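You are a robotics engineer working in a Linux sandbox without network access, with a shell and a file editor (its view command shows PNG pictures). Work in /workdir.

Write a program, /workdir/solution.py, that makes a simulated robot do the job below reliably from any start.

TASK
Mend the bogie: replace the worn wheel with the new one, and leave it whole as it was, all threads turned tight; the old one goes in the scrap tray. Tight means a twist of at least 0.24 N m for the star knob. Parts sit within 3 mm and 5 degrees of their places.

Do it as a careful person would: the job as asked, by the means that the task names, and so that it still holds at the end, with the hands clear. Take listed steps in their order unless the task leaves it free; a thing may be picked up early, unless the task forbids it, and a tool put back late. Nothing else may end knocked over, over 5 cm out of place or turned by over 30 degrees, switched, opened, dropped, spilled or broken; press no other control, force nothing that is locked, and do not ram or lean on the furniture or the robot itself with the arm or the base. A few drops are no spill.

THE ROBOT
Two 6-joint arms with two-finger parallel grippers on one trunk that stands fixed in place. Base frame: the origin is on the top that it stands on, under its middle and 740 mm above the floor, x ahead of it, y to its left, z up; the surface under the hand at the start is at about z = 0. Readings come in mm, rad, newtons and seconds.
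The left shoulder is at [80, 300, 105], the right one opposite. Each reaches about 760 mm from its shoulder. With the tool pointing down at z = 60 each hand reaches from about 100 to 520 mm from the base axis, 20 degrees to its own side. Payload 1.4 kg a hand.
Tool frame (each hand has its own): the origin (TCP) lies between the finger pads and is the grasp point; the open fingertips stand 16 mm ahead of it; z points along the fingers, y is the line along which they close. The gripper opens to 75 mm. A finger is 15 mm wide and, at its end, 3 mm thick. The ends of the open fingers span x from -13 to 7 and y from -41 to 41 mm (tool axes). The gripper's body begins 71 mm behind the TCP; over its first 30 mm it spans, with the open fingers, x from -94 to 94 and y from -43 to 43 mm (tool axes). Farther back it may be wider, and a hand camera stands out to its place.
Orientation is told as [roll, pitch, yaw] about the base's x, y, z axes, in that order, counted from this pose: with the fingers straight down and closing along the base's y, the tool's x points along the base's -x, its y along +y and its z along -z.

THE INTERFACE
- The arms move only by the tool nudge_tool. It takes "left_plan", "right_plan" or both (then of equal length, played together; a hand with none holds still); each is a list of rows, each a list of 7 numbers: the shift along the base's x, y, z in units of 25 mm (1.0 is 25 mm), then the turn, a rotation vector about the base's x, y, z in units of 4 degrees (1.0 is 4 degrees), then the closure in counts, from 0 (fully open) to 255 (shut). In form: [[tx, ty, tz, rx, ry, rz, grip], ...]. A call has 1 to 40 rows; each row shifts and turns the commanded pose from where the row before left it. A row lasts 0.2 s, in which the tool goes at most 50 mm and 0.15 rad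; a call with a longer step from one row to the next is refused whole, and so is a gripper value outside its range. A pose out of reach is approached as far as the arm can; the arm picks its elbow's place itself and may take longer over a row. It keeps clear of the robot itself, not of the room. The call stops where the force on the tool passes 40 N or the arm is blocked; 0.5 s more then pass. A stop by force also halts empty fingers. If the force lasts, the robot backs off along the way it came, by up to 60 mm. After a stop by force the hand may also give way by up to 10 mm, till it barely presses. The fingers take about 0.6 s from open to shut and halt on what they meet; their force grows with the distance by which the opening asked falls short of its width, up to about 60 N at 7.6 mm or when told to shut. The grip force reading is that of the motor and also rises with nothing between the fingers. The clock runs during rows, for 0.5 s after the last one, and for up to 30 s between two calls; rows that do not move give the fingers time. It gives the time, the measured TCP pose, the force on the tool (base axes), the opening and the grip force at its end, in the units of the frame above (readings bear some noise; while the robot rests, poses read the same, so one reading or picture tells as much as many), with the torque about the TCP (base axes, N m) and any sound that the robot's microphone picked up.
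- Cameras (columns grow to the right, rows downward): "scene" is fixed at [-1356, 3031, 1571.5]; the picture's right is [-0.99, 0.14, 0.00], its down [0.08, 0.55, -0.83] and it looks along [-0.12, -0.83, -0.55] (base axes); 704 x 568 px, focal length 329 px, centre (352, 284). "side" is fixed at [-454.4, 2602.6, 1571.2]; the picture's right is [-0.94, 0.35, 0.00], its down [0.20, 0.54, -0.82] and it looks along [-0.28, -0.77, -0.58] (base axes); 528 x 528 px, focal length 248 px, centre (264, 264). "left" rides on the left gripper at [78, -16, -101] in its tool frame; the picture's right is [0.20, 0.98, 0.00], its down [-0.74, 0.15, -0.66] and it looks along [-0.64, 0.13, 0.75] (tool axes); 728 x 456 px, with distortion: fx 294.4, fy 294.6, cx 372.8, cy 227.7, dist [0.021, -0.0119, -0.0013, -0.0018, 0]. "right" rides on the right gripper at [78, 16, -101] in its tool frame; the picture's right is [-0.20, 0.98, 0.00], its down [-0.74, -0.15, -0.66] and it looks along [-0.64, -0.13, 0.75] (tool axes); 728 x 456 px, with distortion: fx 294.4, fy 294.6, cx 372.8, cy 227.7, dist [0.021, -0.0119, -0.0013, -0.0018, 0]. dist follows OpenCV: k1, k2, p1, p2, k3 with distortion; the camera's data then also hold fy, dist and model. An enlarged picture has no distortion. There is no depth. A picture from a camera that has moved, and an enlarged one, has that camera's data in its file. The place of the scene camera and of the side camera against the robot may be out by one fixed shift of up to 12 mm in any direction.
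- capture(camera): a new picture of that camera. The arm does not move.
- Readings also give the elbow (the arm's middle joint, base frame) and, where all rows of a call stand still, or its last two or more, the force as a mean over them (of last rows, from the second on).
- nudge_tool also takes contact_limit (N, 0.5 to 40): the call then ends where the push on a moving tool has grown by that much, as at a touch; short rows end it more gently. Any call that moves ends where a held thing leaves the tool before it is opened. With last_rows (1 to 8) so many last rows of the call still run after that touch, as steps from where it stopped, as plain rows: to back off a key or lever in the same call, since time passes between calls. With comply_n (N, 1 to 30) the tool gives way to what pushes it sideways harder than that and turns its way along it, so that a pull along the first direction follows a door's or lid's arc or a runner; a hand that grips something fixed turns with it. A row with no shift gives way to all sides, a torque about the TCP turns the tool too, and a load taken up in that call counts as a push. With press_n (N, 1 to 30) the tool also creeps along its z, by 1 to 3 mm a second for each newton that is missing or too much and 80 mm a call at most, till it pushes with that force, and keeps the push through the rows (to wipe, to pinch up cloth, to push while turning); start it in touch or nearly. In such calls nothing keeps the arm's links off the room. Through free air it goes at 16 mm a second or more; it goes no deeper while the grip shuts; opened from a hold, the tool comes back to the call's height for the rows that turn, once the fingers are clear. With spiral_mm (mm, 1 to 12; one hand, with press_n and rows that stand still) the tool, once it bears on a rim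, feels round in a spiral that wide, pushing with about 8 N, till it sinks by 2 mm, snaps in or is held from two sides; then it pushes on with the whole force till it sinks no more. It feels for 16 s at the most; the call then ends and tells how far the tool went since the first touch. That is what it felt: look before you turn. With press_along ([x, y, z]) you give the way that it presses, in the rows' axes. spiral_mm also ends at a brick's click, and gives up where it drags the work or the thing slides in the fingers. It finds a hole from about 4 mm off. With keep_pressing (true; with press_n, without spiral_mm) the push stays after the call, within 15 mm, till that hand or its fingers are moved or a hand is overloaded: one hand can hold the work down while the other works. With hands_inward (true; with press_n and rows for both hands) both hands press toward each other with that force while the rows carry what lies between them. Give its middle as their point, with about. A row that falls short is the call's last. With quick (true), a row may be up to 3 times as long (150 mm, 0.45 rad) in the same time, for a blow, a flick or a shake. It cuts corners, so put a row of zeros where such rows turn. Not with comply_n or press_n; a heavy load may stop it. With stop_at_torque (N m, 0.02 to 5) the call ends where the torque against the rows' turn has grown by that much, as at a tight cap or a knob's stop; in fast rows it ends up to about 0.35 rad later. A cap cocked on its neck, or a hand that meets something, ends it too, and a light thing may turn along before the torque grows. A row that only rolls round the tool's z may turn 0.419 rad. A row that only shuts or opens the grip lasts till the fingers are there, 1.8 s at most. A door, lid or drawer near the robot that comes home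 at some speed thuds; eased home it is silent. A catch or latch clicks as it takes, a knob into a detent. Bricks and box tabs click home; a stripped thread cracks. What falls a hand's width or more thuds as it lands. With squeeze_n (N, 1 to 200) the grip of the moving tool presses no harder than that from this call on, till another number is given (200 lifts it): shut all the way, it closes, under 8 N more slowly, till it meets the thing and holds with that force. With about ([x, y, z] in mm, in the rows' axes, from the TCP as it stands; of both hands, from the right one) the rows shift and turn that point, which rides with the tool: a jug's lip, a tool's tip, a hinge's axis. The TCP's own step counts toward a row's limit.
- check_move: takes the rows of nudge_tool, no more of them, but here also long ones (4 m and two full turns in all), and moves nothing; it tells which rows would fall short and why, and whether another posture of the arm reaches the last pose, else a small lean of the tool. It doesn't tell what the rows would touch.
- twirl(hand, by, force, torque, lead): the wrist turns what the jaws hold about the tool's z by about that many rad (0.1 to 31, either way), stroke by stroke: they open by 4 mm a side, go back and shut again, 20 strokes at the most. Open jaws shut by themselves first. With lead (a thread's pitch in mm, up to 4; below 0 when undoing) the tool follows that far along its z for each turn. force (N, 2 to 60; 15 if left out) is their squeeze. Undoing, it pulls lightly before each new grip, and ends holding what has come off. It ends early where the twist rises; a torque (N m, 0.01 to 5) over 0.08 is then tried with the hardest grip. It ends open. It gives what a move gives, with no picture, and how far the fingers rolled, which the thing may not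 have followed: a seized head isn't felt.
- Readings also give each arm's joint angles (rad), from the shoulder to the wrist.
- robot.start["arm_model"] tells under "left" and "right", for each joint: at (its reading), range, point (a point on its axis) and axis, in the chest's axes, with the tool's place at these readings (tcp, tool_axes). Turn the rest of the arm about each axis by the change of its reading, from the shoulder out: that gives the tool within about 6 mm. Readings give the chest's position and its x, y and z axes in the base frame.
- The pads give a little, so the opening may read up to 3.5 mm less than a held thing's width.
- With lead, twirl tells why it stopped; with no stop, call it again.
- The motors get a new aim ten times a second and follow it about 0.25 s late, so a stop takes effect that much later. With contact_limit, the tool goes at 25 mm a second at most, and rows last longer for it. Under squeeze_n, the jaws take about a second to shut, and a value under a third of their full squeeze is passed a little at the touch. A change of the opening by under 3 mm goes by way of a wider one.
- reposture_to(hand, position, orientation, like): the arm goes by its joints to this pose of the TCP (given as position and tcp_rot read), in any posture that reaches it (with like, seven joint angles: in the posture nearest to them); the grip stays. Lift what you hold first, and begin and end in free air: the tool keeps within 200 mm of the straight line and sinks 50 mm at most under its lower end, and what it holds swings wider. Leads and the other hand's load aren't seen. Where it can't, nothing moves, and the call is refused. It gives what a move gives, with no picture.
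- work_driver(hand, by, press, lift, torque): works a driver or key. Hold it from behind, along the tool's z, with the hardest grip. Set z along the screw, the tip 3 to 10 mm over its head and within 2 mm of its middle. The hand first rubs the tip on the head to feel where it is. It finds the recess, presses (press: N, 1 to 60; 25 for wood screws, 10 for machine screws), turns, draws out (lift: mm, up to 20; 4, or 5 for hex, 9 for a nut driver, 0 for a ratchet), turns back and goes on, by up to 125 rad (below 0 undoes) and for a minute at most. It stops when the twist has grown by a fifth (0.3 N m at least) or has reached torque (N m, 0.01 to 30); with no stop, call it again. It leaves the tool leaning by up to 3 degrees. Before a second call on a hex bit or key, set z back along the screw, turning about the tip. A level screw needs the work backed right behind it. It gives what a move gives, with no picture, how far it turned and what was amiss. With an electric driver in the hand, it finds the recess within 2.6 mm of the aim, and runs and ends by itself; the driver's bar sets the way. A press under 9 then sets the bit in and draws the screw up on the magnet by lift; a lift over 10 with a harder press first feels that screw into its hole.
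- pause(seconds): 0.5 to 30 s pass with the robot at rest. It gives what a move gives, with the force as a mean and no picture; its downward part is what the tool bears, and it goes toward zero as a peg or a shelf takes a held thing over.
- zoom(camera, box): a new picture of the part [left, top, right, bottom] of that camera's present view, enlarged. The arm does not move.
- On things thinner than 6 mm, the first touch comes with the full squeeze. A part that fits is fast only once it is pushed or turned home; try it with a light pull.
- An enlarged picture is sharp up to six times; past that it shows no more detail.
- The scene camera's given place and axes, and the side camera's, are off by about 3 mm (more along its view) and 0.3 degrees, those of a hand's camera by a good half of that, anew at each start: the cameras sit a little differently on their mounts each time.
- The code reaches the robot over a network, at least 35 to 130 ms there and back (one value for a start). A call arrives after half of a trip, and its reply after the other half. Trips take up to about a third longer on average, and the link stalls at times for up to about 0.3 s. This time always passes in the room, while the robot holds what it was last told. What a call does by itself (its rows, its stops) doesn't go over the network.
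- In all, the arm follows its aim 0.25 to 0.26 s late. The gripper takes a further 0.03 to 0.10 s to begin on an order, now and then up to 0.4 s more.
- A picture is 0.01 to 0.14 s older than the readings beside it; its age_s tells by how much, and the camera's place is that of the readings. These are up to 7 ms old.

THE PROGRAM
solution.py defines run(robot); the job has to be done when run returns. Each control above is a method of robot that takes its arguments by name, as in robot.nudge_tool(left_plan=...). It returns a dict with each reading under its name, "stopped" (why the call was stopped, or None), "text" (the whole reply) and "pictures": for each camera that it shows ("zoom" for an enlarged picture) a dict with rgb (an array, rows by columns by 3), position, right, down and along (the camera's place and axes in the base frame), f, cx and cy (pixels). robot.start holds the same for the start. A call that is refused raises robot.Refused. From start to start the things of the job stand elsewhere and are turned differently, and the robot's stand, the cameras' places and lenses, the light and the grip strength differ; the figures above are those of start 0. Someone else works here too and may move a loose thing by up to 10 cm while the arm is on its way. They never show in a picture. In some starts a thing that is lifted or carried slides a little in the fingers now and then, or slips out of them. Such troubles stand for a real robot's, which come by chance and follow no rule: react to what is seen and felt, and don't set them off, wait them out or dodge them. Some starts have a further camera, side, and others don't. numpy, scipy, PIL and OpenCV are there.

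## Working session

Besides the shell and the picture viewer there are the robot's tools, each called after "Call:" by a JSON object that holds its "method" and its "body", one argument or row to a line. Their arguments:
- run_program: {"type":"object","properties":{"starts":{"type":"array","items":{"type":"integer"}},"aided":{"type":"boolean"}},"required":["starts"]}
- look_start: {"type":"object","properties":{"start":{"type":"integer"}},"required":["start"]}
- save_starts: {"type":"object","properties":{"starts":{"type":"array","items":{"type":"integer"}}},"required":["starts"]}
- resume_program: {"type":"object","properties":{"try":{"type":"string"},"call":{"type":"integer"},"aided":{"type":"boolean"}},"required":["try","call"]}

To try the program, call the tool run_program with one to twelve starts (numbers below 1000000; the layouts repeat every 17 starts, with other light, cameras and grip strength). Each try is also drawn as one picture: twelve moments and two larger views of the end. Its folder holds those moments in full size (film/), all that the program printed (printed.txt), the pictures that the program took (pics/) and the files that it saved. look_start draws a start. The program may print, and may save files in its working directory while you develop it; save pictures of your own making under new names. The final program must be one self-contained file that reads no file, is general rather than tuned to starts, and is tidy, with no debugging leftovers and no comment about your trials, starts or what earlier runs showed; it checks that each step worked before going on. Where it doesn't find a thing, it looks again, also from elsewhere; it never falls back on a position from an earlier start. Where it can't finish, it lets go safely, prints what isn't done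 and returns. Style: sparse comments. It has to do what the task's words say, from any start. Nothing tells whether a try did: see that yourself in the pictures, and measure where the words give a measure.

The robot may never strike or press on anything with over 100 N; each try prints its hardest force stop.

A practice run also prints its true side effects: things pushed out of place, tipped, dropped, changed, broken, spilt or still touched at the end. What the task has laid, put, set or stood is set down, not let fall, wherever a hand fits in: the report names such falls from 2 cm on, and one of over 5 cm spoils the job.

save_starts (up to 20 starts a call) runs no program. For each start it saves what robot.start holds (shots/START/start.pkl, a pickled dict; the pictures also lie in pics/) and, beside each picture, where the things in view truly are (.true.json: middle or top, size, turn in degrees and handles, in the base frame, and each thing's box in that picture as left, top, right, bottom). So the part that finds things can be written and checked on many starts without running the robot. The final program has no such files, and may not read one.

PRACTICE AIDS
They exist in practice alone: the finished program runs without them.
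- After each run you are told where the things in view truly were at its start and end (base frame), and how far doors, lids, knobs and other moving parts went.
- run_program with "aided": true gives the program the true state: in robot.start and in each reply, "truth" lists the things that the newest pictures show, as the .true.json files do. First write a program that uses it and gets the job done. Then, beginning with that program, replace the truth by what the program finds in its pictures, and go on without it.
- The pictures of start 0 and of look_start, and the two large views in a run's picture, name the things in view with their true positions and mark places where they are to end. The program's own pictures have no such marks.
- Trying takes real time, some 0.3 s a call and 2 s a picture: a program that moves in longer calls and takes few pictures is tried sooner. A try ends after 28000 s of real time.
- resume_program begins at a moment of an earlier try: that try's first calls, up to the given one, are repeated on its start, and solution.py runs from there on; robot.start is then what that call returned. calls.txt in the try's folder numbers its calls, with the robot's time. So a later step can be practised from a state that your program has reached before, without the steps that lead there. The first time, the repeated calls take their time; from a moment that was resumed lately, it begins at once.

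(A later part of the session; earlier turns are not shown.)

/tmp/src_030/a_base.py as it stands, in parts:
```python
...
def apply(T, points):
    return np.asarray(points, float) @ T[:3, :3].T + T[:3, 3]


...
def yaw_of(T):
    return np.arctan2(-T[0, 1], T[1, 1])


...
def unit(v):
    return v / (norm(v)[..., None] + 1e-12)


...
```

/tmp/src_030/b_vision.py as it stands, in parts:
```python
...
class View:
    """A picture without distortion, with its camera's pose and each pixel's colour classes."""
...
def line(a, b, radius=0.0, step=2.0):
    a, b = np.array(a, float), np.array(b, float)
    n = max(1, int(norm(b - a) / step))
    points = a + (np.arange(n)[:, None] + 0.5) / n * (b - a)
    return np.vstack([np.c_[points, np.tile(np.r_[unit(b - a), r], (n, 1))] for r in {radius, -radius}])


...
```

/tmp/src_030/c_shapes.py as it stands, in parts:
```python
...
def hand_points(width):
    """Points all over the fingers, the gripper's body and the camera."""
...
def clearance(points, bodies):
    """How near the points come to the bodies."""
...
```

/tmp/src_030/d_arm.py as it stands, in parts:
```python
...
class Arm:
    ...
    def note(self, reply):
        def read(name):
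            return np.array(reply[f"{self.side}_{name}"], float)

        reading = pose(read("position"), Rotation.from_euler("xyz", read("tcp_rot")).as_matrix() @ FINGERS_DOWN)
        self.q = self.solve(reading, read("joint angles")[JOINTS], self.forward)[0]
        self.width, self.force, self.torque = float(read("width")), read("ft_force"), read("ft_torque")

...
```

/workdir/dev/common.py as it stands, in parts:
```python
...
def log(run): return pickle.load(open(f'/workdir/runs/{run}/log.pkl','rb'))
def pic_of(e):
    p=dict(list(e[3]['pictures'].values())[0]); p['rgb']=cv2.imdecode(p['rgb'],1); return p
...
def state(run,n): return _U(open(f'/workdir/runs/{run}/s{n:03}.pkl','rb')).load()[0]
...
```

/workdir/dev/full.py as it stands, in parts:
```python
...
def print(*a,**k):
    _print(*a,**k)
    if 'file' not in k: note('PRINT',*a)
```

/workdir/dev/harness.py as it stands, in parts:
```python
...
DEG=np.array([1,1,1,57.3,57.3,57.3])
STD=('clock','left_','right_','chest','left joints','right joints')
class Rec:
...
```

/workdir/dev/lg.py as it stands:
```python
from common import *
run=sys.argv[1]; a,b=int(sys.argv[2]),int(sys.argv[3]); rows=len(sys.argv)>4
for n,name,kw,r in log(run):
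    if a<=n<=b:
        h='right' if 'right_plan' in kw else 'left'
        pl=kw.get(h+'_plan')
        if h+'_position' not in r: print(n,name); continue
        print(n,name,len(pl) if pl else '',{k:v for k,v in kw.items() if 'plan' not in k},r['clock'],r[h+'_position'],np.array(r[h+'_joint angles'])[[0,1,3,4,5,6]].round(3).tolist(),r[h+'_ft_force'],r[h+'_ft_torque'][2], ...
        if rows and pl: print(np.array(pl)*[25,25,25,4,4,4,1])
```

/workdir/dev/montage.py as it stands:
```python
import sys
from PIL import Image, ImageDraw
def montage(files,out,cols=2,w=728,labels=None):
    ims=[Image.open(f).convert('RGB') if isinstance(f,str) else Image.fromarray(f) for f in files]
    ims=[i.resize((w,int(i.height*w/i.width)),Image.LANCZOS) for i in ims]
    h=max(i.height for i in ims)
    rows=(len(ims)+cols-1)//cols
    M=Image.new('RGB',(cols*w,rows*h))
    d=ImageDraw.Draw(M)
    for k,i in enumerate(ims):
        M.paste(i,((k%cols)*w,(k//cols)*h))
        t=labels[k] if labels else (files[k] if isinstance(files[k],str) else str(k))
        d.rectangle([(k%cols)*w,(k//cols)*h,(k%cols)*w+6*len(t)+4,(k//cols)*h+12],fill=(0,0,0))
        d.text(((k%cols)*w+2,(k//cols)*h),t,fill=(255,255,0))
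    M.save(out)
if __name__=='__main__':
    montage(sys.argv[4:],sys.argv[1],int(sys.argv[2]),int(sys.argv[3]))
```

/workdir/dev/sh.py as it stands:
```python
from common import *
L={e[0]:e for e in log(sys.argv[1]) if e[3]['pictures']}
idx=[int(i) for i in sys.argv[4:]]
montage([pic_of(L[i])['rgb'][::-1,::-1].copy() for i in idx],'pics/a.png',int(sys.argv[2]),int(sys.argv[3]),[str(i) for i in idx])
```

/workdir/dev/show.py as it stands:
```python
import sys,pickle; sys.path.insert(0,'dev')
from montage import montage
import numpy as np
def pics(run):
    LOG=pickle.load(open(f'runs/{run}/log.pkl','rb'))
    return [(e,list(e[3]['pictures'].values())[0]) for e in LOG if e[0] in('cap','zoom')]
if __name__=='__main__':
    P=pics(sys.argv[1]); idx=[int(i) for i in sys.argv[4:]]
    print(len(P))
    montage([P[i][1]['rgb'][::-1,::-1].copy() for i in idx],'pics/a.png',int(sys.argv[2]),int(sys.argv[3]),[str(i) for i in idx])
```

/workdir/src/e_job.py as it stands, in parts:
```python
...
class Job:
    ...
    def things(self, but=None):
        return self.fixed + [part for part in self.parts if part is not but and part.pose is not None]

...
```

```bash
cd /workdir && sed -n 52,60p runs/030_start30/trace.txt | cut -c1-220; sed -n 112,205p runs/030_start30/trace.txt | cut -c1-220
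```

```text
88 turn True 248.6 over 7.43 spin 2.04 [-0.9  2.4 -1.7  0.4  0.7 -0. ] [ -1.6  -0.5 -15.5] -0.05 31.9 [([209.0, 198.0, 78.0], -110.0, 0)]
90 turn True 256.9 over 7.5 spin 2.05 [-1.1  0.5 11.6 -0.4 -0.1 -0. ] [ 0.2  1.2 -3.3] -0.01 32.3 [([208.0, 199.0, 92.0], 106.0, 1)]
92 look l True 0.8 [ 0.3 -0.8  0.6 -0.1 -0.1 -0.1]
92   confirm left knob True (0.86, 0.94, 1) [211.8 201.3  90.8] yaw 108.9 tilt 0.7 [([208.0, 200.0, 100.0], 106.0, 1)]
95 look l True 0.97 [-0.2  1.4 -0.5  0.2  0.1  0.4]
95   confirm left knob True (0.87, 0.96, 1) [138.3 174.8  14.4] yaw -100.6 tilt 0.3 [([134.0, 177.0, 23.0], -104.0, 1)]
98 look l True 0.72 [ 0.4 -1.   0.1 -0.  -0.2 -0.2]
98   confirm left knob True (0.76, 0.85, 3) [139.4 171.7   0.1] yaw -100.8 tilt 1.0 [([135.0, 175.0, 9.0], -104.0, 0)]
98 STEP take off the guard
171 STEP fit the left knob
184 look l True 0.53 [-0.8  0.8 -0.3  0.2  0.2 -0.1]
184   confirm left knob True (0.77, 0.92, 3) [140.4 171.9  -0.6] yaw -100.2 tilt 0.4 [([135.0, 175.0, 9.0], -104.0, 0)]
202   settle False 4 [ 0.5 -1.3  6.1 -0.6 -0.4 -0.2]
208   settle False 4 [-1.4  0.4  6.3 -0.1 -0.1 -0.2]
210   settle True 1 [ 1.7 -1.6 -2.8 -0.4 -0.3 -0.1]
211 PRINT Trying again: the fingers don't get round the left knob.
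213 look l True 0.89 [-0.8 -0.9  0.4 -0.2 -0.2  0. ]
213   find left knob False (0.35, 0.46, 7) [140.4 171.9  -0.6] yaw -100.2 tilt 0.4 [([135.0, 175.0, 9.0], -104.0, 0)] 39
215 look l True 0.87 [ 0.7 -0.  -0.4  0.1  0.2  0.1]
215   find left knob False (0.16, 0.39, 8) [140.4 171.9  -0.6] yaw -100.2 tilt 0.4 [([135.0, 175.0, 9.0], -104.0, 0)] 40
217 look l True 0.96 [-0.9  0.2 -0.4  0.   0.2 -0.3]
217   find left knob False (0.0, 0.0, 4) [140.4 171.9  -0.6] yaw -100.2 tilt 0.4 [([135.0, 175.0, 9.0], -104.0, 0)] 40
219 look l True 0.9 [ 0.5  0.4  0.2  0.3 -0.2  0.1]
219   find left knob False (0.14, 0.35, 8) [140.4 171.9  -0.6] yaw -100.2 tilt 0.4 [([135.0, 175.0, 9.0], -104.0, 0)] 41
221 look l True 0.82 [ 0.1  0.3 -0.  -0.  -0.1  0.1]
221   find left knob False (0.19, 0.44, 6) [140.4 171.9  -0.6] yaw -100.2 tilt 0.4 [([135.0, 175.0, 9.0], -104.0, 0)] 41
223 look l False 0.0 [-0.  -0.3 -0.1 -0.3  0.1 -0. ]
223   find left knob False (0.0, 0.0, 7) [140.4 171.9  -0.6] yaw -100.2 tilt 0.4 [([135.0, 175.0, 9.0], -104.0, 0)] 42
225 look l True 0.77 [-0.1 -0.5  0.2 -0.2  0.   0.1]
225   find left knob False (0.0, 0.0, 8) [140.4 171.9  -0.6] yaw -100.2 tilt 0.4 [([135.0, 175.0, 9.0], -104.0, 0)] 42
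227 look l True 0.86 [-0.6  0.8  0.8 -0.   0.   0.1]
227   find left knob False (0.1, 0.4, 5) [140.4 171.9  -0.6] yaw -100.2 tilt 0.4 [([135.0, 175.0, 9.0], -104.0, 0)] 43
229 look l True 0.88 [ 0.5 -0.8 -0.6  0.2 -0.1 -0.1]
229   find left knob True (0.69, 0.8, 12) [139.3 172.    0.4] yaw -100.5 tilt 0.2 [([135.0, 175.0, 9.0], -104.0, 0)] 45
242 look l False 0.45 [ 0.1  0.3 -0.2 -0.1  0.  -0. ]
242   confirm left knob True (0.73, 0.87, 3) [139.6 172.5  -0.7] yaw -99.8 tilt 0.3 [([135.0, 175.0, 9.0], -104.0, 0)]
253 PRINT Trying again: the left hand can't get to where the left knob is or has to go.
255 look l True 0.9 [-0.6 -0.1  0.4 -0.  -0.   0.1]
255   find left knob True (0.72, 0.88, 7) [139.4 172.   -0.1] yaw -100.7 tilt 0.4 [([135.0, 175.0, 9.0], -104.0, 0)] 48
268 look l False 0.42 [ 0.5  0.1 -0.3  0.   0.  -0.1]
268   confirm left knob True (0.7, 0.84, 3) [140.2 172.4  -0.7] yaw -99.5 tilt 0.9 [([135.0, 175.0, 9.0], -104.0, 0)]
279 PRINT Trying again: the left hand can't get to where the left knob is or has to go.
281 look l True 0.89 [-0.6 -0.4  0.1 -0.  -0.  -0. ]
281   find left knob False (0.38, 0.49, 9) [140.2 172.4  -0.7] yaw -99.5 tilt 0.9 [([135.0, 175.0, 9.0], -104.0, 0)] 51
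283 look l True 0.87 [ 0.4 -0.4 -0.2 -0.   0.  -0.1]
283   find left knob False (0.13, 0.32, 7) [140.2 172.4  -0.7] yaw -99.5 tilt 0.9 [([135.0, 175.0, 9.0], -104.0, 0)] 52
285 look l True 0.97 [-0.3  0.7 -0.1  0.2  0.1 -0.1]
285   find left knob False (0.0, 0.0, 5) [140.2 172.4  -0.7] yaw -99.5 tilt 0.9 [([135.0, 175.0, 9.0], -104.0, 0)] 52
287 look l True 0.86 [ 0.6 -0.4  0.4  0.  -0.3  0.1]
287   find left knob False (0.13, 0.33, 7) [140.2 172.4  -0.7] yaw -99.5 tilt 0.9 [([135.0, 175.0, 9.0], -104.0, 0)] 53
289 look l True 0.87 [-0.7  0.6 -0.4  0.1  0.3  0.1]
289   find left knob False (0.18, 0.42, 6) [140.2 172.4  -0.7] yaw -99.5 tilt 0.9 [([135.0, 175.0, 9.0], -104.0, 0)] 53
291 look l False 0.0 [ 0.3 -0.2  0.2 -0.2 -0.1 -0. ]
291   find left knob False (0.0, 0.0, 7) [140.2 172.4  -0.7] yaw -99.5 tilt 0.9 [([135.0, 175.0, 9.0], -104.0, 0)] 54
293 look l True 0.76 [ 0.4 -0.1  0.4 -0.1 -0.1  0.2]
293   find left knob False (0.0, 0.0, 7) [140.2 172.4  -0.7] yaw -99.5 tilt 0.9 [([135.0, 175.0, 9.0], -104.0, 0)] 54
295 look l True 0.86 [-0.   0.2  0.6  0.  -0.1 -0. ]
295   find left knob False (0.11, 0.62, 4) [140.2 172.4  -0.7] yaw -99.5 tilt 0.9 [([135.0, 175.0, 9.0], -104.0, 0)] 55
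297 look l True 0.87 [-0.5 -0.7 -0.8  0.   0.2 -0.1]
297   find left knob True (0.72, 0.81, 10) [138.9 172.4   1.1] yaw -100.4 tilt 0.9 [([135.0, 175.0, 9.0], -104.0, 0)] 56
310 look l True 0.65 [-0.3  0.7  0.1  0.  -0.  -0.1]
310   confirm left knob True (0.69, 0.83, 3) [139.3 171.8  -0.2] yaw -99.8 tilt 1.2 [([135.0, 175.0, 9.0], -104.0, 0)]
326   settle False 4 [-3.   2.   4.   0.4  0.6 -0.1]
328   settle True 1 [-0.2  0.3 -0.1 -0.2 -0.3 -0.2]
333   settle False 4 [-1.3  0.8  3.   0.2  0.2  0.1]
335   settle True 1 [ 0.4  0.8 -1.1  0.4  0.3  0.1]
340   settle False 4 [-2.7  2.1  4.1  0.4  0.7  0.1]
343   settle True 2 [-2.   0.7 -3.1  0.4  0.6  0. ]
344 PRINT Trying again: the fingers don't get round the left knob.
346 look l True 0.88 [ 0.3 -0.1 -0.1  0.1 -0.1  0.1]
346   find left knob True (0.74, 0.9, 8) [139.1 172.1  -0. ] yaw -100.0 tilt 1.2 [([135.0, 175.0, 9.0], -104.0, 0)] 60
359 look l False 0.41 [ 0.1 -0.1  0.  -0.   0.1 -0.1]
359   confirm left knob True (0.73, 0.88, 3) [138.9 172.    0.2] yaw -99.8 tilt 1.2 [([135.0, 175.0, 9.0], -104.0, 0)]
373   reach_down 3
376 look l False 0.41 [0. 0. 0. 0. 0. 0.]
376   confirm left knob True (0.79, 0.92, 1) [137.2 170.   11.5] yaw -102.8 tilt 0.3 [([131.0, 174.0, 21.0], -107.0, 1)]
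380 look l True 0.8 [-0.   0.3  0.5 -0.  -0.2 -0.1]
380   confirm left knob True (0.91, 0.98, 1) [212.3 199.6  78.7] yaw -122.2 tilt 1.0 [([208.0, 199.0, 88.0], -126.0, 1)]
405   line_up 25 [ 0.7 -0.5  1.7 -1.1 -0.5 -1.3]
406   eased 28 [-0.9 -0.4 -7.6  0.1  2.4 -1.2] [-1.3  0.1  3. ]
409 look l True 0.82 [ 0.4  0.5  0.2  0.1 -0.   0.2]
409   confirm left knob True (0.82, 0.93, 3) [213.1 199.1  69. ] yaw -121.6 tilt 0.5 [([209.0, 198.0, 78.0], -125.0, 0)]
409 STEP fit the right knob
412 look l True 0.82 [-0.3 -0.1 -1.2 -0.   0.3 -0.2]
412   confirm right knob True (0.7, 0.77, 3) [128.9 102.4   2. ] yaw -167.3 tilt 1.2 [([121.0, 106.0, 9.0], -171.0, 0)]
417 look l True 1.0 [-0.6 -0.4  0.3 -0.  -0.   0. ]
417   confirm right knob True (0.85, 0.93, 1) [129.1 101.   14.8] yaw -167.2 tilt 3.0 [([122.0, 104.0, 22.0], -171.0, 0)]
421 look l True 0.89 [ 0.8  0.  -0.2  0.1 -0.2 -0.1]
421   confirm right knob True (0.8, 0.88, 1) [219.9 102.3  79.3] yaw -118.2 tilt 2.4 [([210.0, 101.0, 88.0], -123.0, 3)]
424 look l True 0.88 [ 0.4  0.5 -0.2  0.  -0.   0.1]
424   confirm right knob True (0.79, 0.87, 1) [219.3 103.4  78.9] yaw -118.2 tilt 2.8 [([209.0, 102.0, 88.0], -123.0, 3)]
427 look l True 0.88 [-0.1 -0.   0.1 -0.1  0.   0. ]
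427   confirm right knob True (0.81, 0.89, 1) [218.9 102.7  78.6] yaw -118.0 tilt 2.7 [([209.0, 102.0, 88.0], -123.0, 3)]
435 look l True 0.9 [ 0.1 -0.4 -0.3 -0.1  0.   0. ]
435   confirm right knob True (0.82, 0.9, 1) [219.  102.5  78.7] yaw -118.0 tilt 2.8 [([209.0, 101.0, 88.0], -123.0, 3)]
437 look l True 0.88 [-0.3  0.2  0.3  0.   0.   0. ]
437   confirm right knob True (0.84, 0.92, 1) [218.3 103.3  78.8] yaw -118.1 tilt 2.7 [([208.0, 102.0, 88.0], -123.0, 2)]
437   line_up 16 [-0.1 -0.   2.3  1.  -2.6  0.9]
438   eased 19 [-0.5  0.7 -7.6  2.7 -1.   0.9] [0.4 1.6 0.3]
441 look l True 0.92 [ 0.5  0.3 -0.3 -0.1 -0.1  0.1]
441   confirm right knob True (0.85, 0.95, 3) [218.8 103.3  68.7] yaw -119.2 tilt 1.1 [([209.0, 102.0, 78.0], -123.0, 0)]
441 STEP screw the right knob tight
443 look l True 0.92 [-0.4  0.1  0.4  0.1  0.  -0.1]
```

```bash
cd /workdir && OMP_NUM_THREADS=1 python3 dev/lg.py 030_start30 171 215 | cut -c1-250; awk '$1>=171 && $1<=215' runs/030_start30/lag.txt | cut -c1-200
```

```text
171 zoom
172 check_move
173 check_move
174 check_move
175 check_move
176 check_move
177 check_move
178 check_move
179 check_move
180 check_move
181 check_move
182 check_move
183 nudge_tool 13 {'quick': True} 380.8 [127.9, 183.5, 55.2] [0.749, -0.463, 2.459, 1.105, 1.525, 0.798] [0.5, 0.5, 1.8] -0.02 46.2 
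184 zoom
185 check_move
186 check_move
187 check_move
188 check_move
189 check_move
190 check_move
191 check_move
192 check_move
193 check_move
194 check_move
195 check_move
196 nudge_tool 11 {} 386.0 [129.3, 184.0, 28.7] [0.674, -0.473, 2.578, 1.007, 1.517, 1.054] [-4.1, 1.7, 12.4] 0.23 46.0 
197 nudge_tool 3 {} 387.2 [135.3, 179.2, 40.0] [0.674, -0.499, 2.543, 1.026, 1.513, 1.042] [-1.5, 0.1, -1.7] 0.0 46.2 
198 nudge_tool 5 {} 388.9 [134.9, 181.1, 26.5] [0.674, -0.482, 2.587, 0.969, 1.52, 1.042] [-5.4, 3.6, 13.8] 0.18 46.0 
199 nudge_tool 2 {} 389.9 [134.6, 180.8, 26.6] [0.674, -0.48, 2.587, 0.969, 1.518, 1.04] [-5.9, 3.5, 15.5] 0.28 46.0 
200 nudge_tool 2 {} 390.9 [134.8, 180.7, 26.6] [0.67, -0.48, 2.588, 0.969, 1.515, 1.038] [-7.4, 4.7, 16.5] 0.22 46.0 
201 nudge_tool 2 {} 391.9 [134.4, 180.2, 26.5] [0.674, -0.482, 2.588, 0.969, 1.515, 1.04] [-5.6, 6.0, 17.1] 0.21 46.0 
202 nudge_tool 2 {} 392.9 [134.8, 180.3, 26.5] [0.67, -0.48, 2.588, 0.967, 1.515, 1.04] [-6.4, 3.8, 17.5] 0.27 46.0 
203 nudge_tool 3 {} 394.1 [133.8, 182.4, 38.3] [0.672, -0.496, 2.546, 1.035, 1.52, 1.044] [-1.1, 0.9, -2.0] -0.06 46.2 
204 nudge_tool 5 {} 395.8 [132.6, 182.2, 27.3] [0.67, -0.478, 2.583, 0.984, 1.517, 1.045] [-5.0, 3.4, 14.4] 0.32 45.8 
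205 nudge_tool 2 {} 396.8 [133.1, 182.2, 26.8] [0.67, -0.483, 2.588, 0.979, 1.518, 1.042] [-4.5, 3.8, 15.9] 0.44 45.8 
206 nudge_tool 2 {} 397.8 [133.1, 182.1, 26.8] [0.67, -0.483, 2.588, 0.979, 1.517, 1.042] [-6.2, 3.4, 16.0] 0.42 45.8 
207 nudge_tool 2 {} 398.8 [133.3, 182.1, 26.8] [0.668, -0.483, 2.588, 0.977, 1.517, 1.04] [-5.9, 3.4, 17.0] 0.46 45.8 
208 nudge_tool 2 {} 399.8 [132.8, 182.0, 26.8] [0.674, -0.483, 2.588, 0.977, 1.518, 1.04] [-5.2, 5.5, 17.7] 0.3 45.8 
209 nudge_tool 3 {} 401.0 [136.3, 179.6, 36.5] [0.67, -0.487, 2.55, 1.011, 1.517, 1.042] [-2.4, 0.7, -2.7] -0.02 46.2 
210 nudge_tool 2 {} 402.0 [135.1, 180.2, 38.1] [0.674, -0.487, 2.545, 1.025, 1.517, 1.04] [-0.2, 1.0, -2.0] -0.06 46.2 
211 nudge_tool 5 {} 403.7 [135.3, 180.5, 27.3] [0.672, -0.476, 2.583, 0.972, 1.518, 1.045] [-4.0, 4.7, 16.6] 0.22 46.0 
212 nudge_tool 8 {} 406.2 [136.4, 180.8, 108.5] [0.675, -0.522, 2.276, 1.319, 1.527, 1.045] [-1.7, 1.1, -3.1] 0.03 59.8 
213 capture
214 nudge_tool 10 {'quick': True} 409.8 [200.3, 165.1, 127.7] [0.733, -0.082, 1.904, 1.37, 1.545, 0.052] [-2.0, 2.3, -2.8] 0.06 59.8 
215 capture
183 l miss [18. -1. -1. 10.  2. 17.] aim [ -6.   9.  15. -29.  12.   2.] [-3.4 -0.7  0.4] {'quick': True}
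196 l miss [  3. -10. -27.  63.  -2.  13.] aim [-11.  17.  36. -68. -12.   4.] [-5.   2.3  8. ] {}
197 l miss [  3.  -7.   7. -16.  -5.  -3.] aim [ -9.  -3. -25.  -5.   4. -14.] [ 1.1 -2.1 -0.6] {}
198 l miss [  1. -16. -16.  24.   2.  -1.] aim [ -8.  21.  27. -37.  12.   5.] [ 0.5 -0.2  5.7] {}
199 l miss [  2. -18. -16.  24.  -2.  -2.] aim [ -6.  25.  30. -41.   4.   7.] [ 0.3 -1.   6.2] {}
200 l miss [ -1. -18. -16.  22.  -5.  -4.] aim [ -5.  25.  30. -40.  17.  16.] [ 0.5 -1.   6.2] {}
201 l miss [  4. -16. -16.  22.  -4.  -2.] aim [  1.  23.  30. -39.  16.  18.] [ 0.1 -1.6  6.1] {}
202 l miss [  1. -17. -16.  21.  -5.  -3.] aim [ -7.  24.  30. -39.  17.  18.] [ 0.5 -1.3  6.1] {}
203 l miss [ 1. -3. 11. -8.  2. -0.] aim [ -3.  10. -31.  28.  10.  15.] [-0.7  0.8 -2.3] {}
204 l miss [  1. -14. -19.  34.  -3.   3.] aim [ -4.  18.  30. -49. -10.  -0.] [-1.2 -0.1  6.5] {}
205 l miss [ -0. -20. -16.  33.  -1.  -1.] aim [ -3.  27.  30. -51.   8. -15.] [-1.2  0.7  6.2] {}
206 l miss [  0. -19. -16.  33.  -1.   1.] aim [  1.  26.  30. -50.   6.  -8.] [-1.1  0.5  6.2] {}
207 l miss [ -0. -18. -17.  32.  -1.  -1.] aim [ -0.  25.  31. -50.   6.  -9.] [-0.9  0.6  6.2] {}
208 l miss [  4. -20. -16.  33.  -0.  -0.] aim [ -2.  27.  30. -50.   6.   9.] [-1.4  0.4  6.3] {}
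209 l miss [ -2.   5.  15. -31.  -3.  -3.] aim [ -4.   2. -35.  38.   4.   5.] [ 2.1 -1.7 -4.1] {}
210 l miss [  2.   5.   9. -22.  -1.   0.] aim [  7. -14. -31.  35.  15.  16.] [ 1.6 -1.7 -2.8] {}
211 l miss [ -1. -15. -20.  22.  -1.   2.] aim [  3.  22.  31. -39.  13.  11.] [ 1.9 -1.4  6.6] {}
212 l miss [  3.  -3.  22. -21.   8.  -2.] aim [ -3.   7. -40.  38.  -8.   2.] [ 0.5  0.7 -5.4] {}
214 l miss [ 2.  0. 11. -8. -6. -4.] aim [  5.  12. -31.  24.  17. -13.] [-1.2 -0.6 -2.6] {'quick': True}
```

```bash
cd /workdir && cat > dev/t30.py <<'E'
from common import *
job=state('030_start30',171); arm=job.arm
for e in log('030_start30'):
    if e[0] in (96,196,197,198,202,203,208,211,373,371,372):
        arm.note(e[3]); T=arm.tool; F=arm.force; M=arm.torque*1000
        r=np.cross(F,M)/F.dot(F)
        pts=apply(T,hand_points(46))
        print(e[0],T[:3,3],np.degrees(yaw_of(T)).round(),F,M,'line(tool)',T[:3,:3].T@r,T[:3,:3].T@unit(F),[(getattr(b,'name','fx'),round(clearance(pts,[b]),1)) for b in job.things()])
E
OMP_NUM_THREADS=1 python3 dev/t30.py; OMP_NUM_THREADS=1 python3 dev/sh.py 030_start30 3 520 184 213 215 219 227 229
```

```text
96 [141.7  172.99  20.74] -120.0 [1.  0.9 6.2] [  0. 100. -80.] line(tool) [ -6.87 -15.82  -2.87] [ 0.21  0.08 -0.97] [('fx', np.float64(19.9)), ('fx', np.float64(26.6)), ('worn wheel', np.float64(120.8)), ('new wheel', np.float64(28.9)), ('guard', np.float64(17.9)), ('scrap tray', np.float64(85.1)), ('right knob', np.float64(18.3)), ('left knob', np.float64(5.1))]
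196 [134.24 173.01  29.22] 21.0 [-4.1  1.7 12.4] [ -360. -1130.   230.] line(tool) [-70.38 -51.47 -24.88] [ 0.23  0.16 -0.96] [('fx', np.float64(12.1)), ('fx', np.float64(14.8)), ('worn wheel', np.float64(149.7)), ('new wheel', np.float64(31.0)), ('guard', np.float64(3.6)), ('scrap tray', np.float64(109.8)), ('right knob', np.float64(27.0)), ('left knob', np.float64(5.0))]
197 [140.47 168.58  40.89] 20.0 [-1.5  0.1 -1.7] [10. 70.  0.] line(tool) [-19.63  -8.67  22.54] [0.63 0.36 0.69] [('fx', np.float64(19.7)), ('fx', np.float64(15.3)), ('worn wheel', np.float64(153.4)), ('new wheel', np.float64(29.3)), ('guard', np.float64(6.1)), ('scrap tray', np.float64(113.7)), ('right knob', np.float64(25.7)), ('left knob', np.float64(5.3))]
198 [140.07 170.42  27.32] 21.0 [-5.4  3.6 13.8] [ -410. -1320.   180.] line(tool) [-70.04 -51.17 -28.8 ] [ 0.21  0.24 -0.95] [('fx', np.float64(14.9)), ('fx', np.float64(13.7)), ('worn wheel', np.float64(152.0)), ('new wheel', np.float64(27.3)), ('guard', np.float64(-0.6)), ('scrap tray', np.float64(112.3)), ('right knob', np.float64(26.2)), ('left knob', np.float64(4.4))]
202 [140.01 169.62  27.31] 21.0 [-6.4  3.8 17.5] [ -490. -1690.   270.] line(tool) [-73.58 -51.19 -26.71] [ 0.21  0.2  -0.96] [('fx', np.float64(15.4)), ('fx', np.float64(14.3)), ('worn wheel', np.float64(152.5)), ('new wheel', np.float64(26.7)), ('guard', np.float64(-0.6)), ('scrap tray', np.float64(112.8)), ('right knob', np.float64(25.5)), ('left knob', np.float64(3.5))]
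203 [138.83 171.73  39.09] 21.0 [-1.1  0.9 -2. ] [-80. -40. -60.] line(tool) [ 14.47  20.45 -21.98] [0.32 0.58 0.75] [('fx', np.float64(17.4)), ('fx', np.float64(17.0)), ('worn wheel', np.float64(150.7)), ('new wheel', np.float64(32.6)), ('guard', np.float64(4.7)), ('scrap tray', np.float64(111.1)), ('right knob', np.float64(27.9)), ('left knob', np.float64(6.3))]
208 [137.91 171.2   27.56] 21.0 [-5.2  5.5 17.7] [ -580. -1500.   300.] line(tool) [-63.85 -51.51 -22.19] [ 0.12  0.26 -0.96] [('fx', np.float64(14.1)), ('fx', np.float64(14.3)), ('worn wheel', np.float64(151.3)), ('new wheel', np.float64(28.4)), ('guard', np.float64(1.2)), ('scrap tray', np.float64(111.8)), ('right knob', np.float64(26.3)), ('left knob', np.float64(5.3))]
211 [140.49 169.84  28.12] 21.0 [-4.   4.7 16.6] [ -440. -1410.   220.] line(tool) [-66.19 -49.34 -16.71] [ 0.08  0.22 -0.97] [('fx', np.float64(15.1)), ('fx', np.float64(13.7)), ('worn wheel', np.float64(152.2)), ('new wheel', np.float64(26.8)), ('guard', np.float64(-1.1)), ('scrap tray', np.float64(112.5)), ('right knob', np.float64(25.9)), ('left knob', np.float64(3.8))]
371 [130.37 178.28  24.98] 3.0 [-3.9  2.4 12.3] [ -480. -1180.   200.] line(tool) [-86.75 -35.5  -28.14] [ 0.25  0.14 -0.96] [('fx', np.float64(8.2)), ('fx', np.float64(11.8)), ('worn wheel', np.float64(172.5)), ('new wheel', np.float64(20.7)), ('guard', np.float64(1.7)), ('scrap tray', np.float64(131.6)), ('right knob', np.float64(27.8)), ('left knob', np.float64(0.8))]
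372 [137.29 171.22  38.78] 2.0 [-1.3  1.3 -1. ] [60. 10. 50.] line(tool) [-15.77   2.38  21.72] [0.62 0.69 0.38] [('fx', np.float64(14.0)), ('fx', np.float64(10.8)), ('worn wheel', np.float64(178.5)), ('new wheel', np.float64(24.6)), ('guard', np.float64(11.7)), ('scrap tray', np.float64(136.4)), ('right knob', np.float64(24.9)), ('left knob', np.float64(5.3))]
373 [137.08 173.19  24.69] 3.0 [-4.   1.  12.2] [ -360. -1140.   140.] line(tool) [-85.14 -29.2  -22.08] [ 0.25  0.01 -0.97] [('fx', np.float64(1.9)), ('fx', np.float64(6.8)), ('worn wheel', np.float64(176.7)), ('new wheel', np.float64(20.2)), ('guard', np.float64(3.5)), ('scrap tray', np.float64(135.7)), ('right knob', np.float64(24.1)), ('left knob', np.float64(5.8))]
```

View /workdir/pics/a.png

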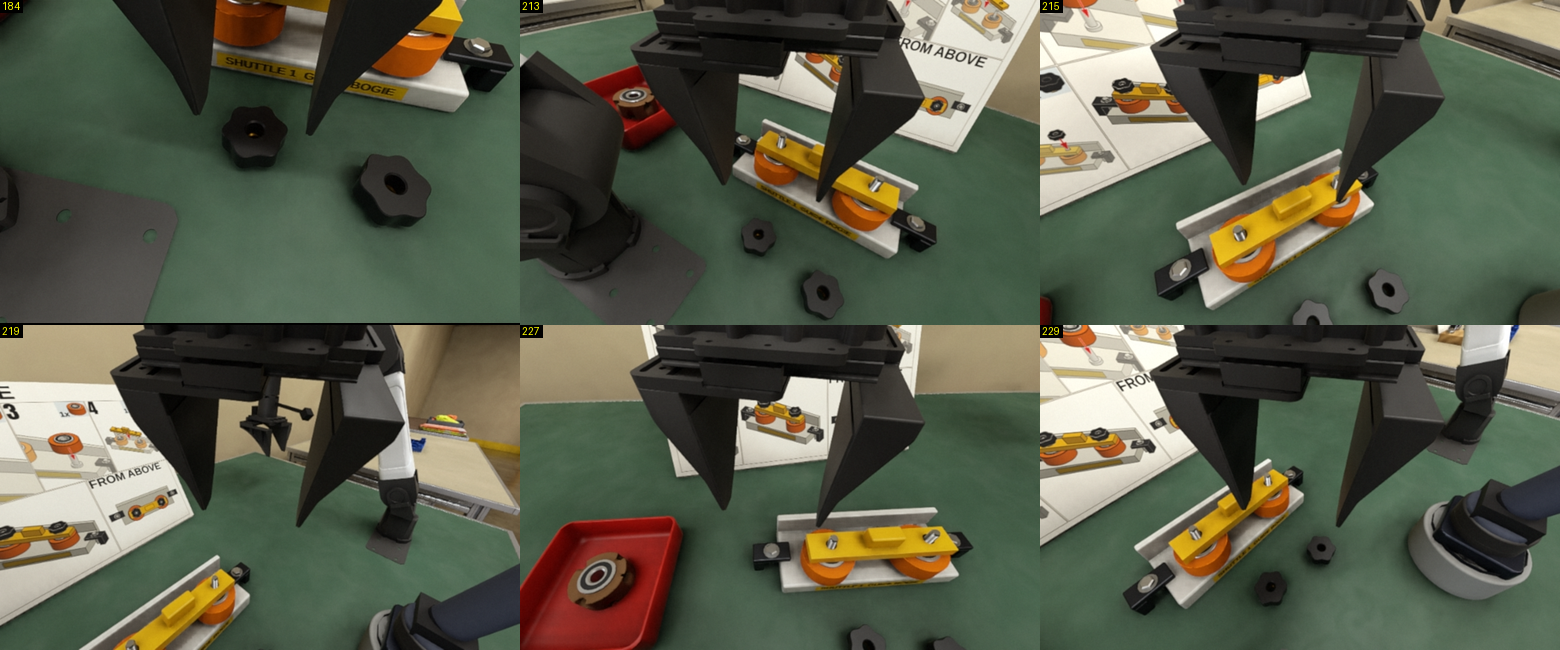

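```bash
cd /workdir && cat > dev/t31.py <<'E'
from common import *
PAL=np.array([(0,160,0),(200,200,200),(0,0,0),(255,255,0),(255,128,0),(120,70,20),(255,0,0)],float)
ims=[]
run=sys.argv[1]
L={e[0]:e for e in log(run) if e[3]['pictures']}
for i in map(int,sys.argv[2:]):
    v=View(pic_of(L[i])); ims+=[cv2.imread(f'runs/{run}/o{i:03}.jpg')[...,::-1].copy(),(v.classes@PAL).astype('u1')[::-1,::-1].copy()]
montage(ims,'pics/a.png',2,728,[str(i//2) for i in range(len(ims))])
E
OMP_NUM_THREADS=1 python3 dev/t31.py 030_start30 213 281
```

```text
(no output)
```

View /workdir/pics/a.png

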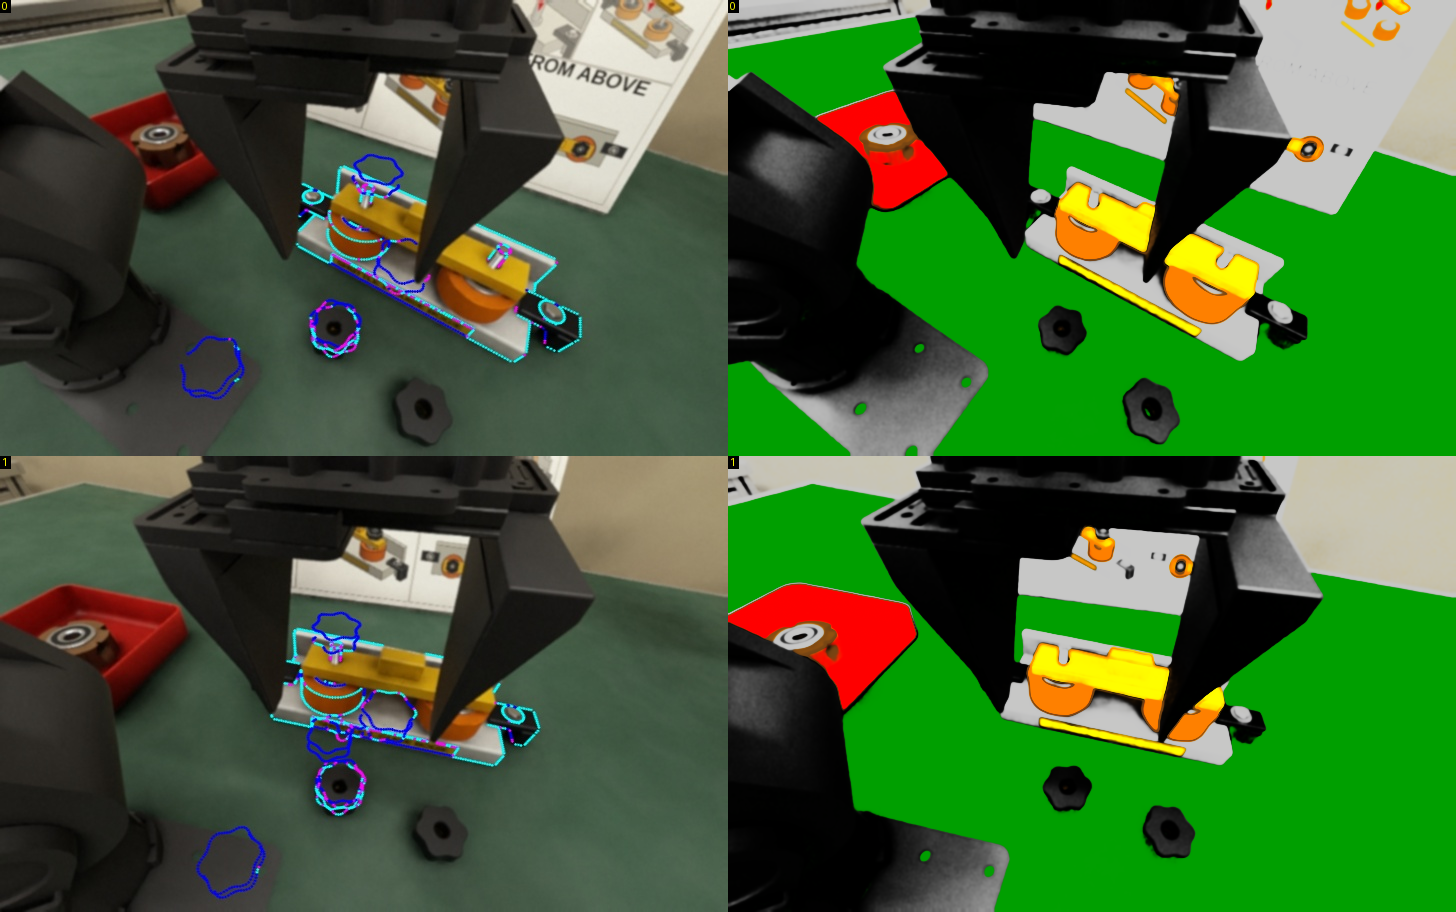

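```bash
cd /workdir && grep -h "line_up\|eased" runs/030_*/trace.txt | awk '{print $2,$3}' | sort | uniq -c | sort -k2,2 -k3,3n | awk '{printf "%s:%s=%s ", $2,$3,$1}'; echo; for r in runs/030_*; do echo -n "$r "; grep -c line_up $r/trace.txt | tr '\n' ' '; grep -c "settle False" $r/trace.txt; done
cat > dev/t32.py <<'E'
from common import *
# sounds and unusual texts
import collections
STD=('clock','left_','right_','chest','left joints','right joints')
c=collections.Counter()
for run in sys.argv[1:]:
    run=os.path.basename(run)
    for n,name,kw,r in log(run):
        if name=='nudge_tool':
            import re
            for l in r['text'].split('\n'):
                if l and not l.startswith(STD): c[re.sub(r'[-\d.]+','#',l)[:230]]+=1
for k,v in c.most_common(): print(v,k)
E
OMP_NUM_THREADS=1 python3 dev/t32.py runs/030_* runs/027_start5
```

```text
eased:4=6 eased:5=8 eased:6=5 eased:7=3 eased:8=7 eased:9=3 eased:10=4 eased:11=2 eased:12=5 eased:13=2 eased:15=1 eased:16=2 eased:18=1 eased:19=1 eased:22=1 eased:25=1 eased:27=1 eased:28=3 eased:32=1 eased:35=1 eased:47=1 eased:51=1 line_up:1=6 line_up:2=9 line_up:3=6 line_up:4=5 line_up:5=8 line_up:6=4 line_up:7=5 line_up:8=2 line_up:9=5 line_up:10=2 line_up:11=2 line_up:12=1 line_up:13=2 line_up:14=1 line_up:15=1 line_up:16=1 line_up:19=2 line_up:21=1 line_up:24=1 line_up:25=5 
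runs/030_start10 5 0
runs/030_start14 9 0
runs/030_start15 5 0
runs/030_start20 5 0
runs/030_start22 5 0
runs/030_start25 6 0
runs/030_start26 6 0
runs/030_start30 5 5
runs/030_start36 6 0
runs/030_start38 7 0
runs/030_start41 5 0
runs/030_start8 5 1
31 stopped in row # (left hand): the torque grew by the amount asked; the commanded pose is now the measured one
16 left hand out of reach, approached as far as the arm can: row # (row #: the arm can't take that pose from this posture; short by # mm and # rad)
8 left hand out of reach, approached as far as the arm can: row # (row #: joint # at its end (# is at the shoulder); short by # mm and # rad)
1 stopped in row # (left hand): the held thing left the tool; the commanded pose is now the measured one
```

```bash
cd /workdir && grep -n "line_up 2[0-9]\|line_up 19" runs/030_*/trace.txt | cut -c1-150; awk '$1>=378 && $1<=406' runs/030_start30/lag.txt | cut -c1-200; OMP_NUM_THREADS=1 python3 dev/lg.py 030_start30 380 392 r | cut -c1-200
```

```text
runs/030_start25/trace.txt:131:202   line_up 24 [ 0.7  0.1  2.4  0.3 -0.2  0.2]
runs/030_start25/trace.txt:163:250   line_up 19 [ 0.7  0.   5.6 -0.7  0.3 -0.2]
runs/030_start26/trace.txt:106:179   line_up 25 [ 0.8  0.4  4.1  1.7 -0.7  0. ]
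runs/030_start26/trace.txt:133:241   line_up 25 [ 0.9 -0.2  5.2  0.2 -0.   0. ]
runs/030_start30/trace.txt:181:405   line_up 25 [ 0.7 -0.5  1.7 -1.1 -0.5 -1.3]
runs/030_start36/trace.txt:120:207   line_up 25 [ 0.2 -0.5  2.1 -0.8 -1.1 -0. ]
runs/030_start36/trace.txt:127:230   line_up 21 [-0.  -0.6  4.3 -1.2 -0.8 -0.1]
runs/030_start41/trace.txt:97:173   line_up 25 [0.6 0.3 1.6 0.2 0.5 0.2]
runs/030_start8/trace.txt:121:193   line_up 19 [ 0.7 -0.1  2.3  0.2 -0.2 -2.4]
378 l miss [  1.   5.  11. -25.   3.   1.] aim [-10.   6. -31.  -1. -14. -17.] [ 3.1 -1.1 -4. ] {'quick': False}
379 l miss [  1.  -1.  12. -10.   0.  -4.] aim [ -7. -11.   5. -10. -12. -11.] [-0.7  0.4 -2.9] {}
381 l miss [  2.  -1.   1. -13.  -0.   0.] aim [-2.  0. -5. -7. -7.  0.] [ 2.4 -1.4 -0.4] {}
382 l miss [ 2. -1.  0. -6.  3. -1.] aim [-2. -0. -4. 27. -2.  0.] [ 1.2 -0.4 -0.1] {}
383 l miss [ 2.  1. -0. -6.  0.  0.] aim [-2. -2. -4. 24.  1. -1.] [ 1.2 -1.  -0.3] {}
384 l miss [ 0.  0.  0. -6. -0.  0.] aim [-0. -1. -4. 23. 12. -1.] [ 1.3 -0.6 -0.2] {}
385 l miss [-0. -1.  1. -6. -2. -0.] aim [ 0.  0. -5. 23.  4. -0.] [ 1.  -0.8 -0.1] {}
386 l miss [ 0.  0.  0. -6. -0.  0.] aim [-0. -1. -4. 23.  2. -0.] [ 1.1 -0.5 -0.2] {}
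387 l miss [ 0.  0.  0. -5. -0.  0.] aim [ 0. -1. -4. 23.  2. -0.] [ 1.1 -0.5 -0.1] {}
388 l miss [ 0. -0.  0. -5. -0.  0.] aim [-0. -1. -4. 23.  2. -0.] [ 1.  -0.5 -0.1] {}
389 l miss [-0.  2. -1. -3. -1. -0.] aim [ 0. -3. -3. 21.  3. -0.] [ 1.  -0.5 -0.1] {}
390 l miss [ 0.  0. -0. -4. -1.  0.] aim [-0. -1. -4. 22.  4. -0.] [ 0.9 -0.5 -0.1] {}
391 l miss [-0. -0.  0. -4. -1. -0.] aim [ 0. -1. -4. 22.  4.  0.] [ 0.9 -0.4 -0.1] {}
392 l miss [ 0.  0.  0. -4. -1.  0.] aim [ 0. -1. -4. 22.  4. -0.] [ 0.9 -0.5 -0.1] {}
393 l miss [ 0.  0.  0. -4. -1.  0.] aim [ 0. -1. -4. 22.  4. -0.] [ 0.9 -0.5 -0.1] {}
394 l miss [ 0.  0.  0. -4. -1.  0.] aim [ 0. -1. -4. 22.  4. -0.] [ 0.9 -0.5 -0.1] {}
395 l miss [ 0. -0.  1. -4. -1.  0.] aim [-0. -1. -5. 22.  4. -1.] [ 0.8 -0.5 -0.2] {}
396 l miss [ 0. -0.  0. -4. -1.  0.] aim [-0. -1. -4. 22.  4. -1.] [ 0.7 -0.4 -0.1] {}
397 l miss [ 0.  0.  0. -4. -1.  0.] aim [ 0. -1. -4. 21.  4. -0.] [ 0.8 -0.4 -0.1] {}
398 l miss [ 0.  0.  0. -4. -1.  0.] aim [ 0. -1. -4. 21.  4. -0.] [ 0.8 -0.4 -0.1] {}
399 l miss [-0. -1. -0. -3. -1.  0.] aim [ 0. -0. -4. 20.  4. -0.] [ 0.6 -0.3  0.1] {}
400 l miss [ 0.  0.  0. -3. -1.  0.] aim [ 0. -1. -4. 20.  4. -0.] [ 0.6 -0.4 -0.1] {}
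401 l miss [ 0. -0.  1. -3. -1.  0.] aim [-0. -1. -5. 21.  4. -1.] [ 0.5 -0.4 -0.2] {}
402 l miss [ 0.  0.  0. -2. -1.  0.] aim [ 0. -1. -4. 20.  4. -0.] [ 0.5 -0.3 -0.1] {}
403 l miss [ 0.  0.  0. -2. -1.  0.] aim [ 0. -1. -4. 20.  4. -0.] [ 0.5 -0.3 -0.1] {}
404 l miss [ 0. -0.  0. -2. -1.  0.] aim [-0. -1. -4. 20.  4. -1.] [ 0.4 -0.3 -0.1] {}
405 l miss [ 1. -0.  0. -2. -1. -1.] aim [-1. -1. -4. 20.  5.  1.] [ 0.3 -0.3 -0. ] {}
380 zoom
381 nudge_tool 1 {} 555.5 [209.4, 203.0, 103.2] [0.445, -0.232, 2.117, 1.218, 1.473, 0.162] [0.6, 0.0, 0.4] 0.0 32.1 
[[  4.03  -3.03  -0.08  -0.02  -0.55   0.26 255.  ]]
382 nudge_tool 1 {} 556.4 [208.0, 203.8, 103.4] [0.447, -0.232, 2.117, 1.225, 1.475, 0.162] [1.3, -0.3, -0.2] 0.0 32.1 
[[ -8.68   5.34   1.22   1.42   1.9   -0.09 255.  ]]
383 nudge_tool 1 {} 557.2 [207.1, 203.8, 103.4] [0.449, -0.234, 2.117, 1.227, 1.477, 0.162] [-0.4, 0.8, 0.5] 0.01 32.1 
[[ -0.02   0.08  -0.02   0.12  -0.11  -0.17 255.  ]]
384 nudge_tool 1 {} 558.0 [207.2, 204.1, 103.3] [0.449, -0.234, 2.117, 1.227, 1.478, 0.162] [0.1, 0.5, -0.7] 0.02 32.1 
[[  0.8    1.65  -0.41   0.71  -0.3   -0.18 255.  ]]
385 nudge_tool 1 {} 558.8 [206.9, 203.9, 103.4] [0.449, -0.234, 2.117, 1.229, 1.477, 0.162] [0.6, 1.3, 0.2] -0.04 32.1 
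[[ -0.77  -1.55   0.16  -0.51   0.27   0.06 255.  ]]
386 nudge_tool 1 {} 559.6 [206.9, 203.9, 103.3] [0.45, -0.234, 2.117, 1.229, 1.477, 0.162] [0.0, 0.6, -0.5] -0.01 32.1 
[[ -0.15  -0.28   0.07  -0.13  -0.     0.   255.  ]]
387 nudge_tool 1 {} 560.4 [206.9, 203.9, 103.3] [0.45, -0.234, 2.117, 1.229, 1.477, 0.162] [0.9, 0.1, 0.1] -0.03 32.1 
[[ -0.01   0.01  -0.1    0.     0.     0.   255.  ]]
388 nudge_tool 1 {} 561.2 [206.8, 203.9, 103.3] [0.45, -0.234, 2.117, 1.229, 1.477, 0.162] [0.9, 0.2, -0.3] -0.02 32.1 
[[  0.   0.   0.   0.   0.   0. 255.]]
389 nudge_tool 1 {} 562.0 [206.8, 203.9, 103.3] [0.45, -0.234, 2.117, 1.229, 1.477, 0.162] [1.4, 1.8, 0.2] -0.04 32.1 
[[  0.04   0.11  -0.03   0.04  -0.04  -0.   255.  ]]
390 nudge_tool 1 {} 562.8 [206.8, 203.9, 103.3] [0.45, -0.232, 2.117, 1.229, 1.477, 0.162] [0.2, 0.5, -0.2] 0.01 32.1 
[[  0.2    0.03  -0.03   0.05   0.06  -0.   255.  ]]
391 nudge_tool 1 {} 563.6 [206.8, 204.0, 103.3] [0.449, -0.232, 2.117, 1.229, 1.477, 0.162] [0.3, 0.5, -0.3] -0.01 32.1 
[[  0.  -0.   0.   0.   0.  -0. 255.]]
392 nudge_tool 1 {} 564.4 [206.8, 204.0, 103.3] [0.449, -0.232, 2.117, 1.229, 1.477, 0.162] [-0.2, -0.2, -1.0] -0.05 32.1 
[[  0.02   0.07  -0.    -0.01  -0.     0.   255.  ]]
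```

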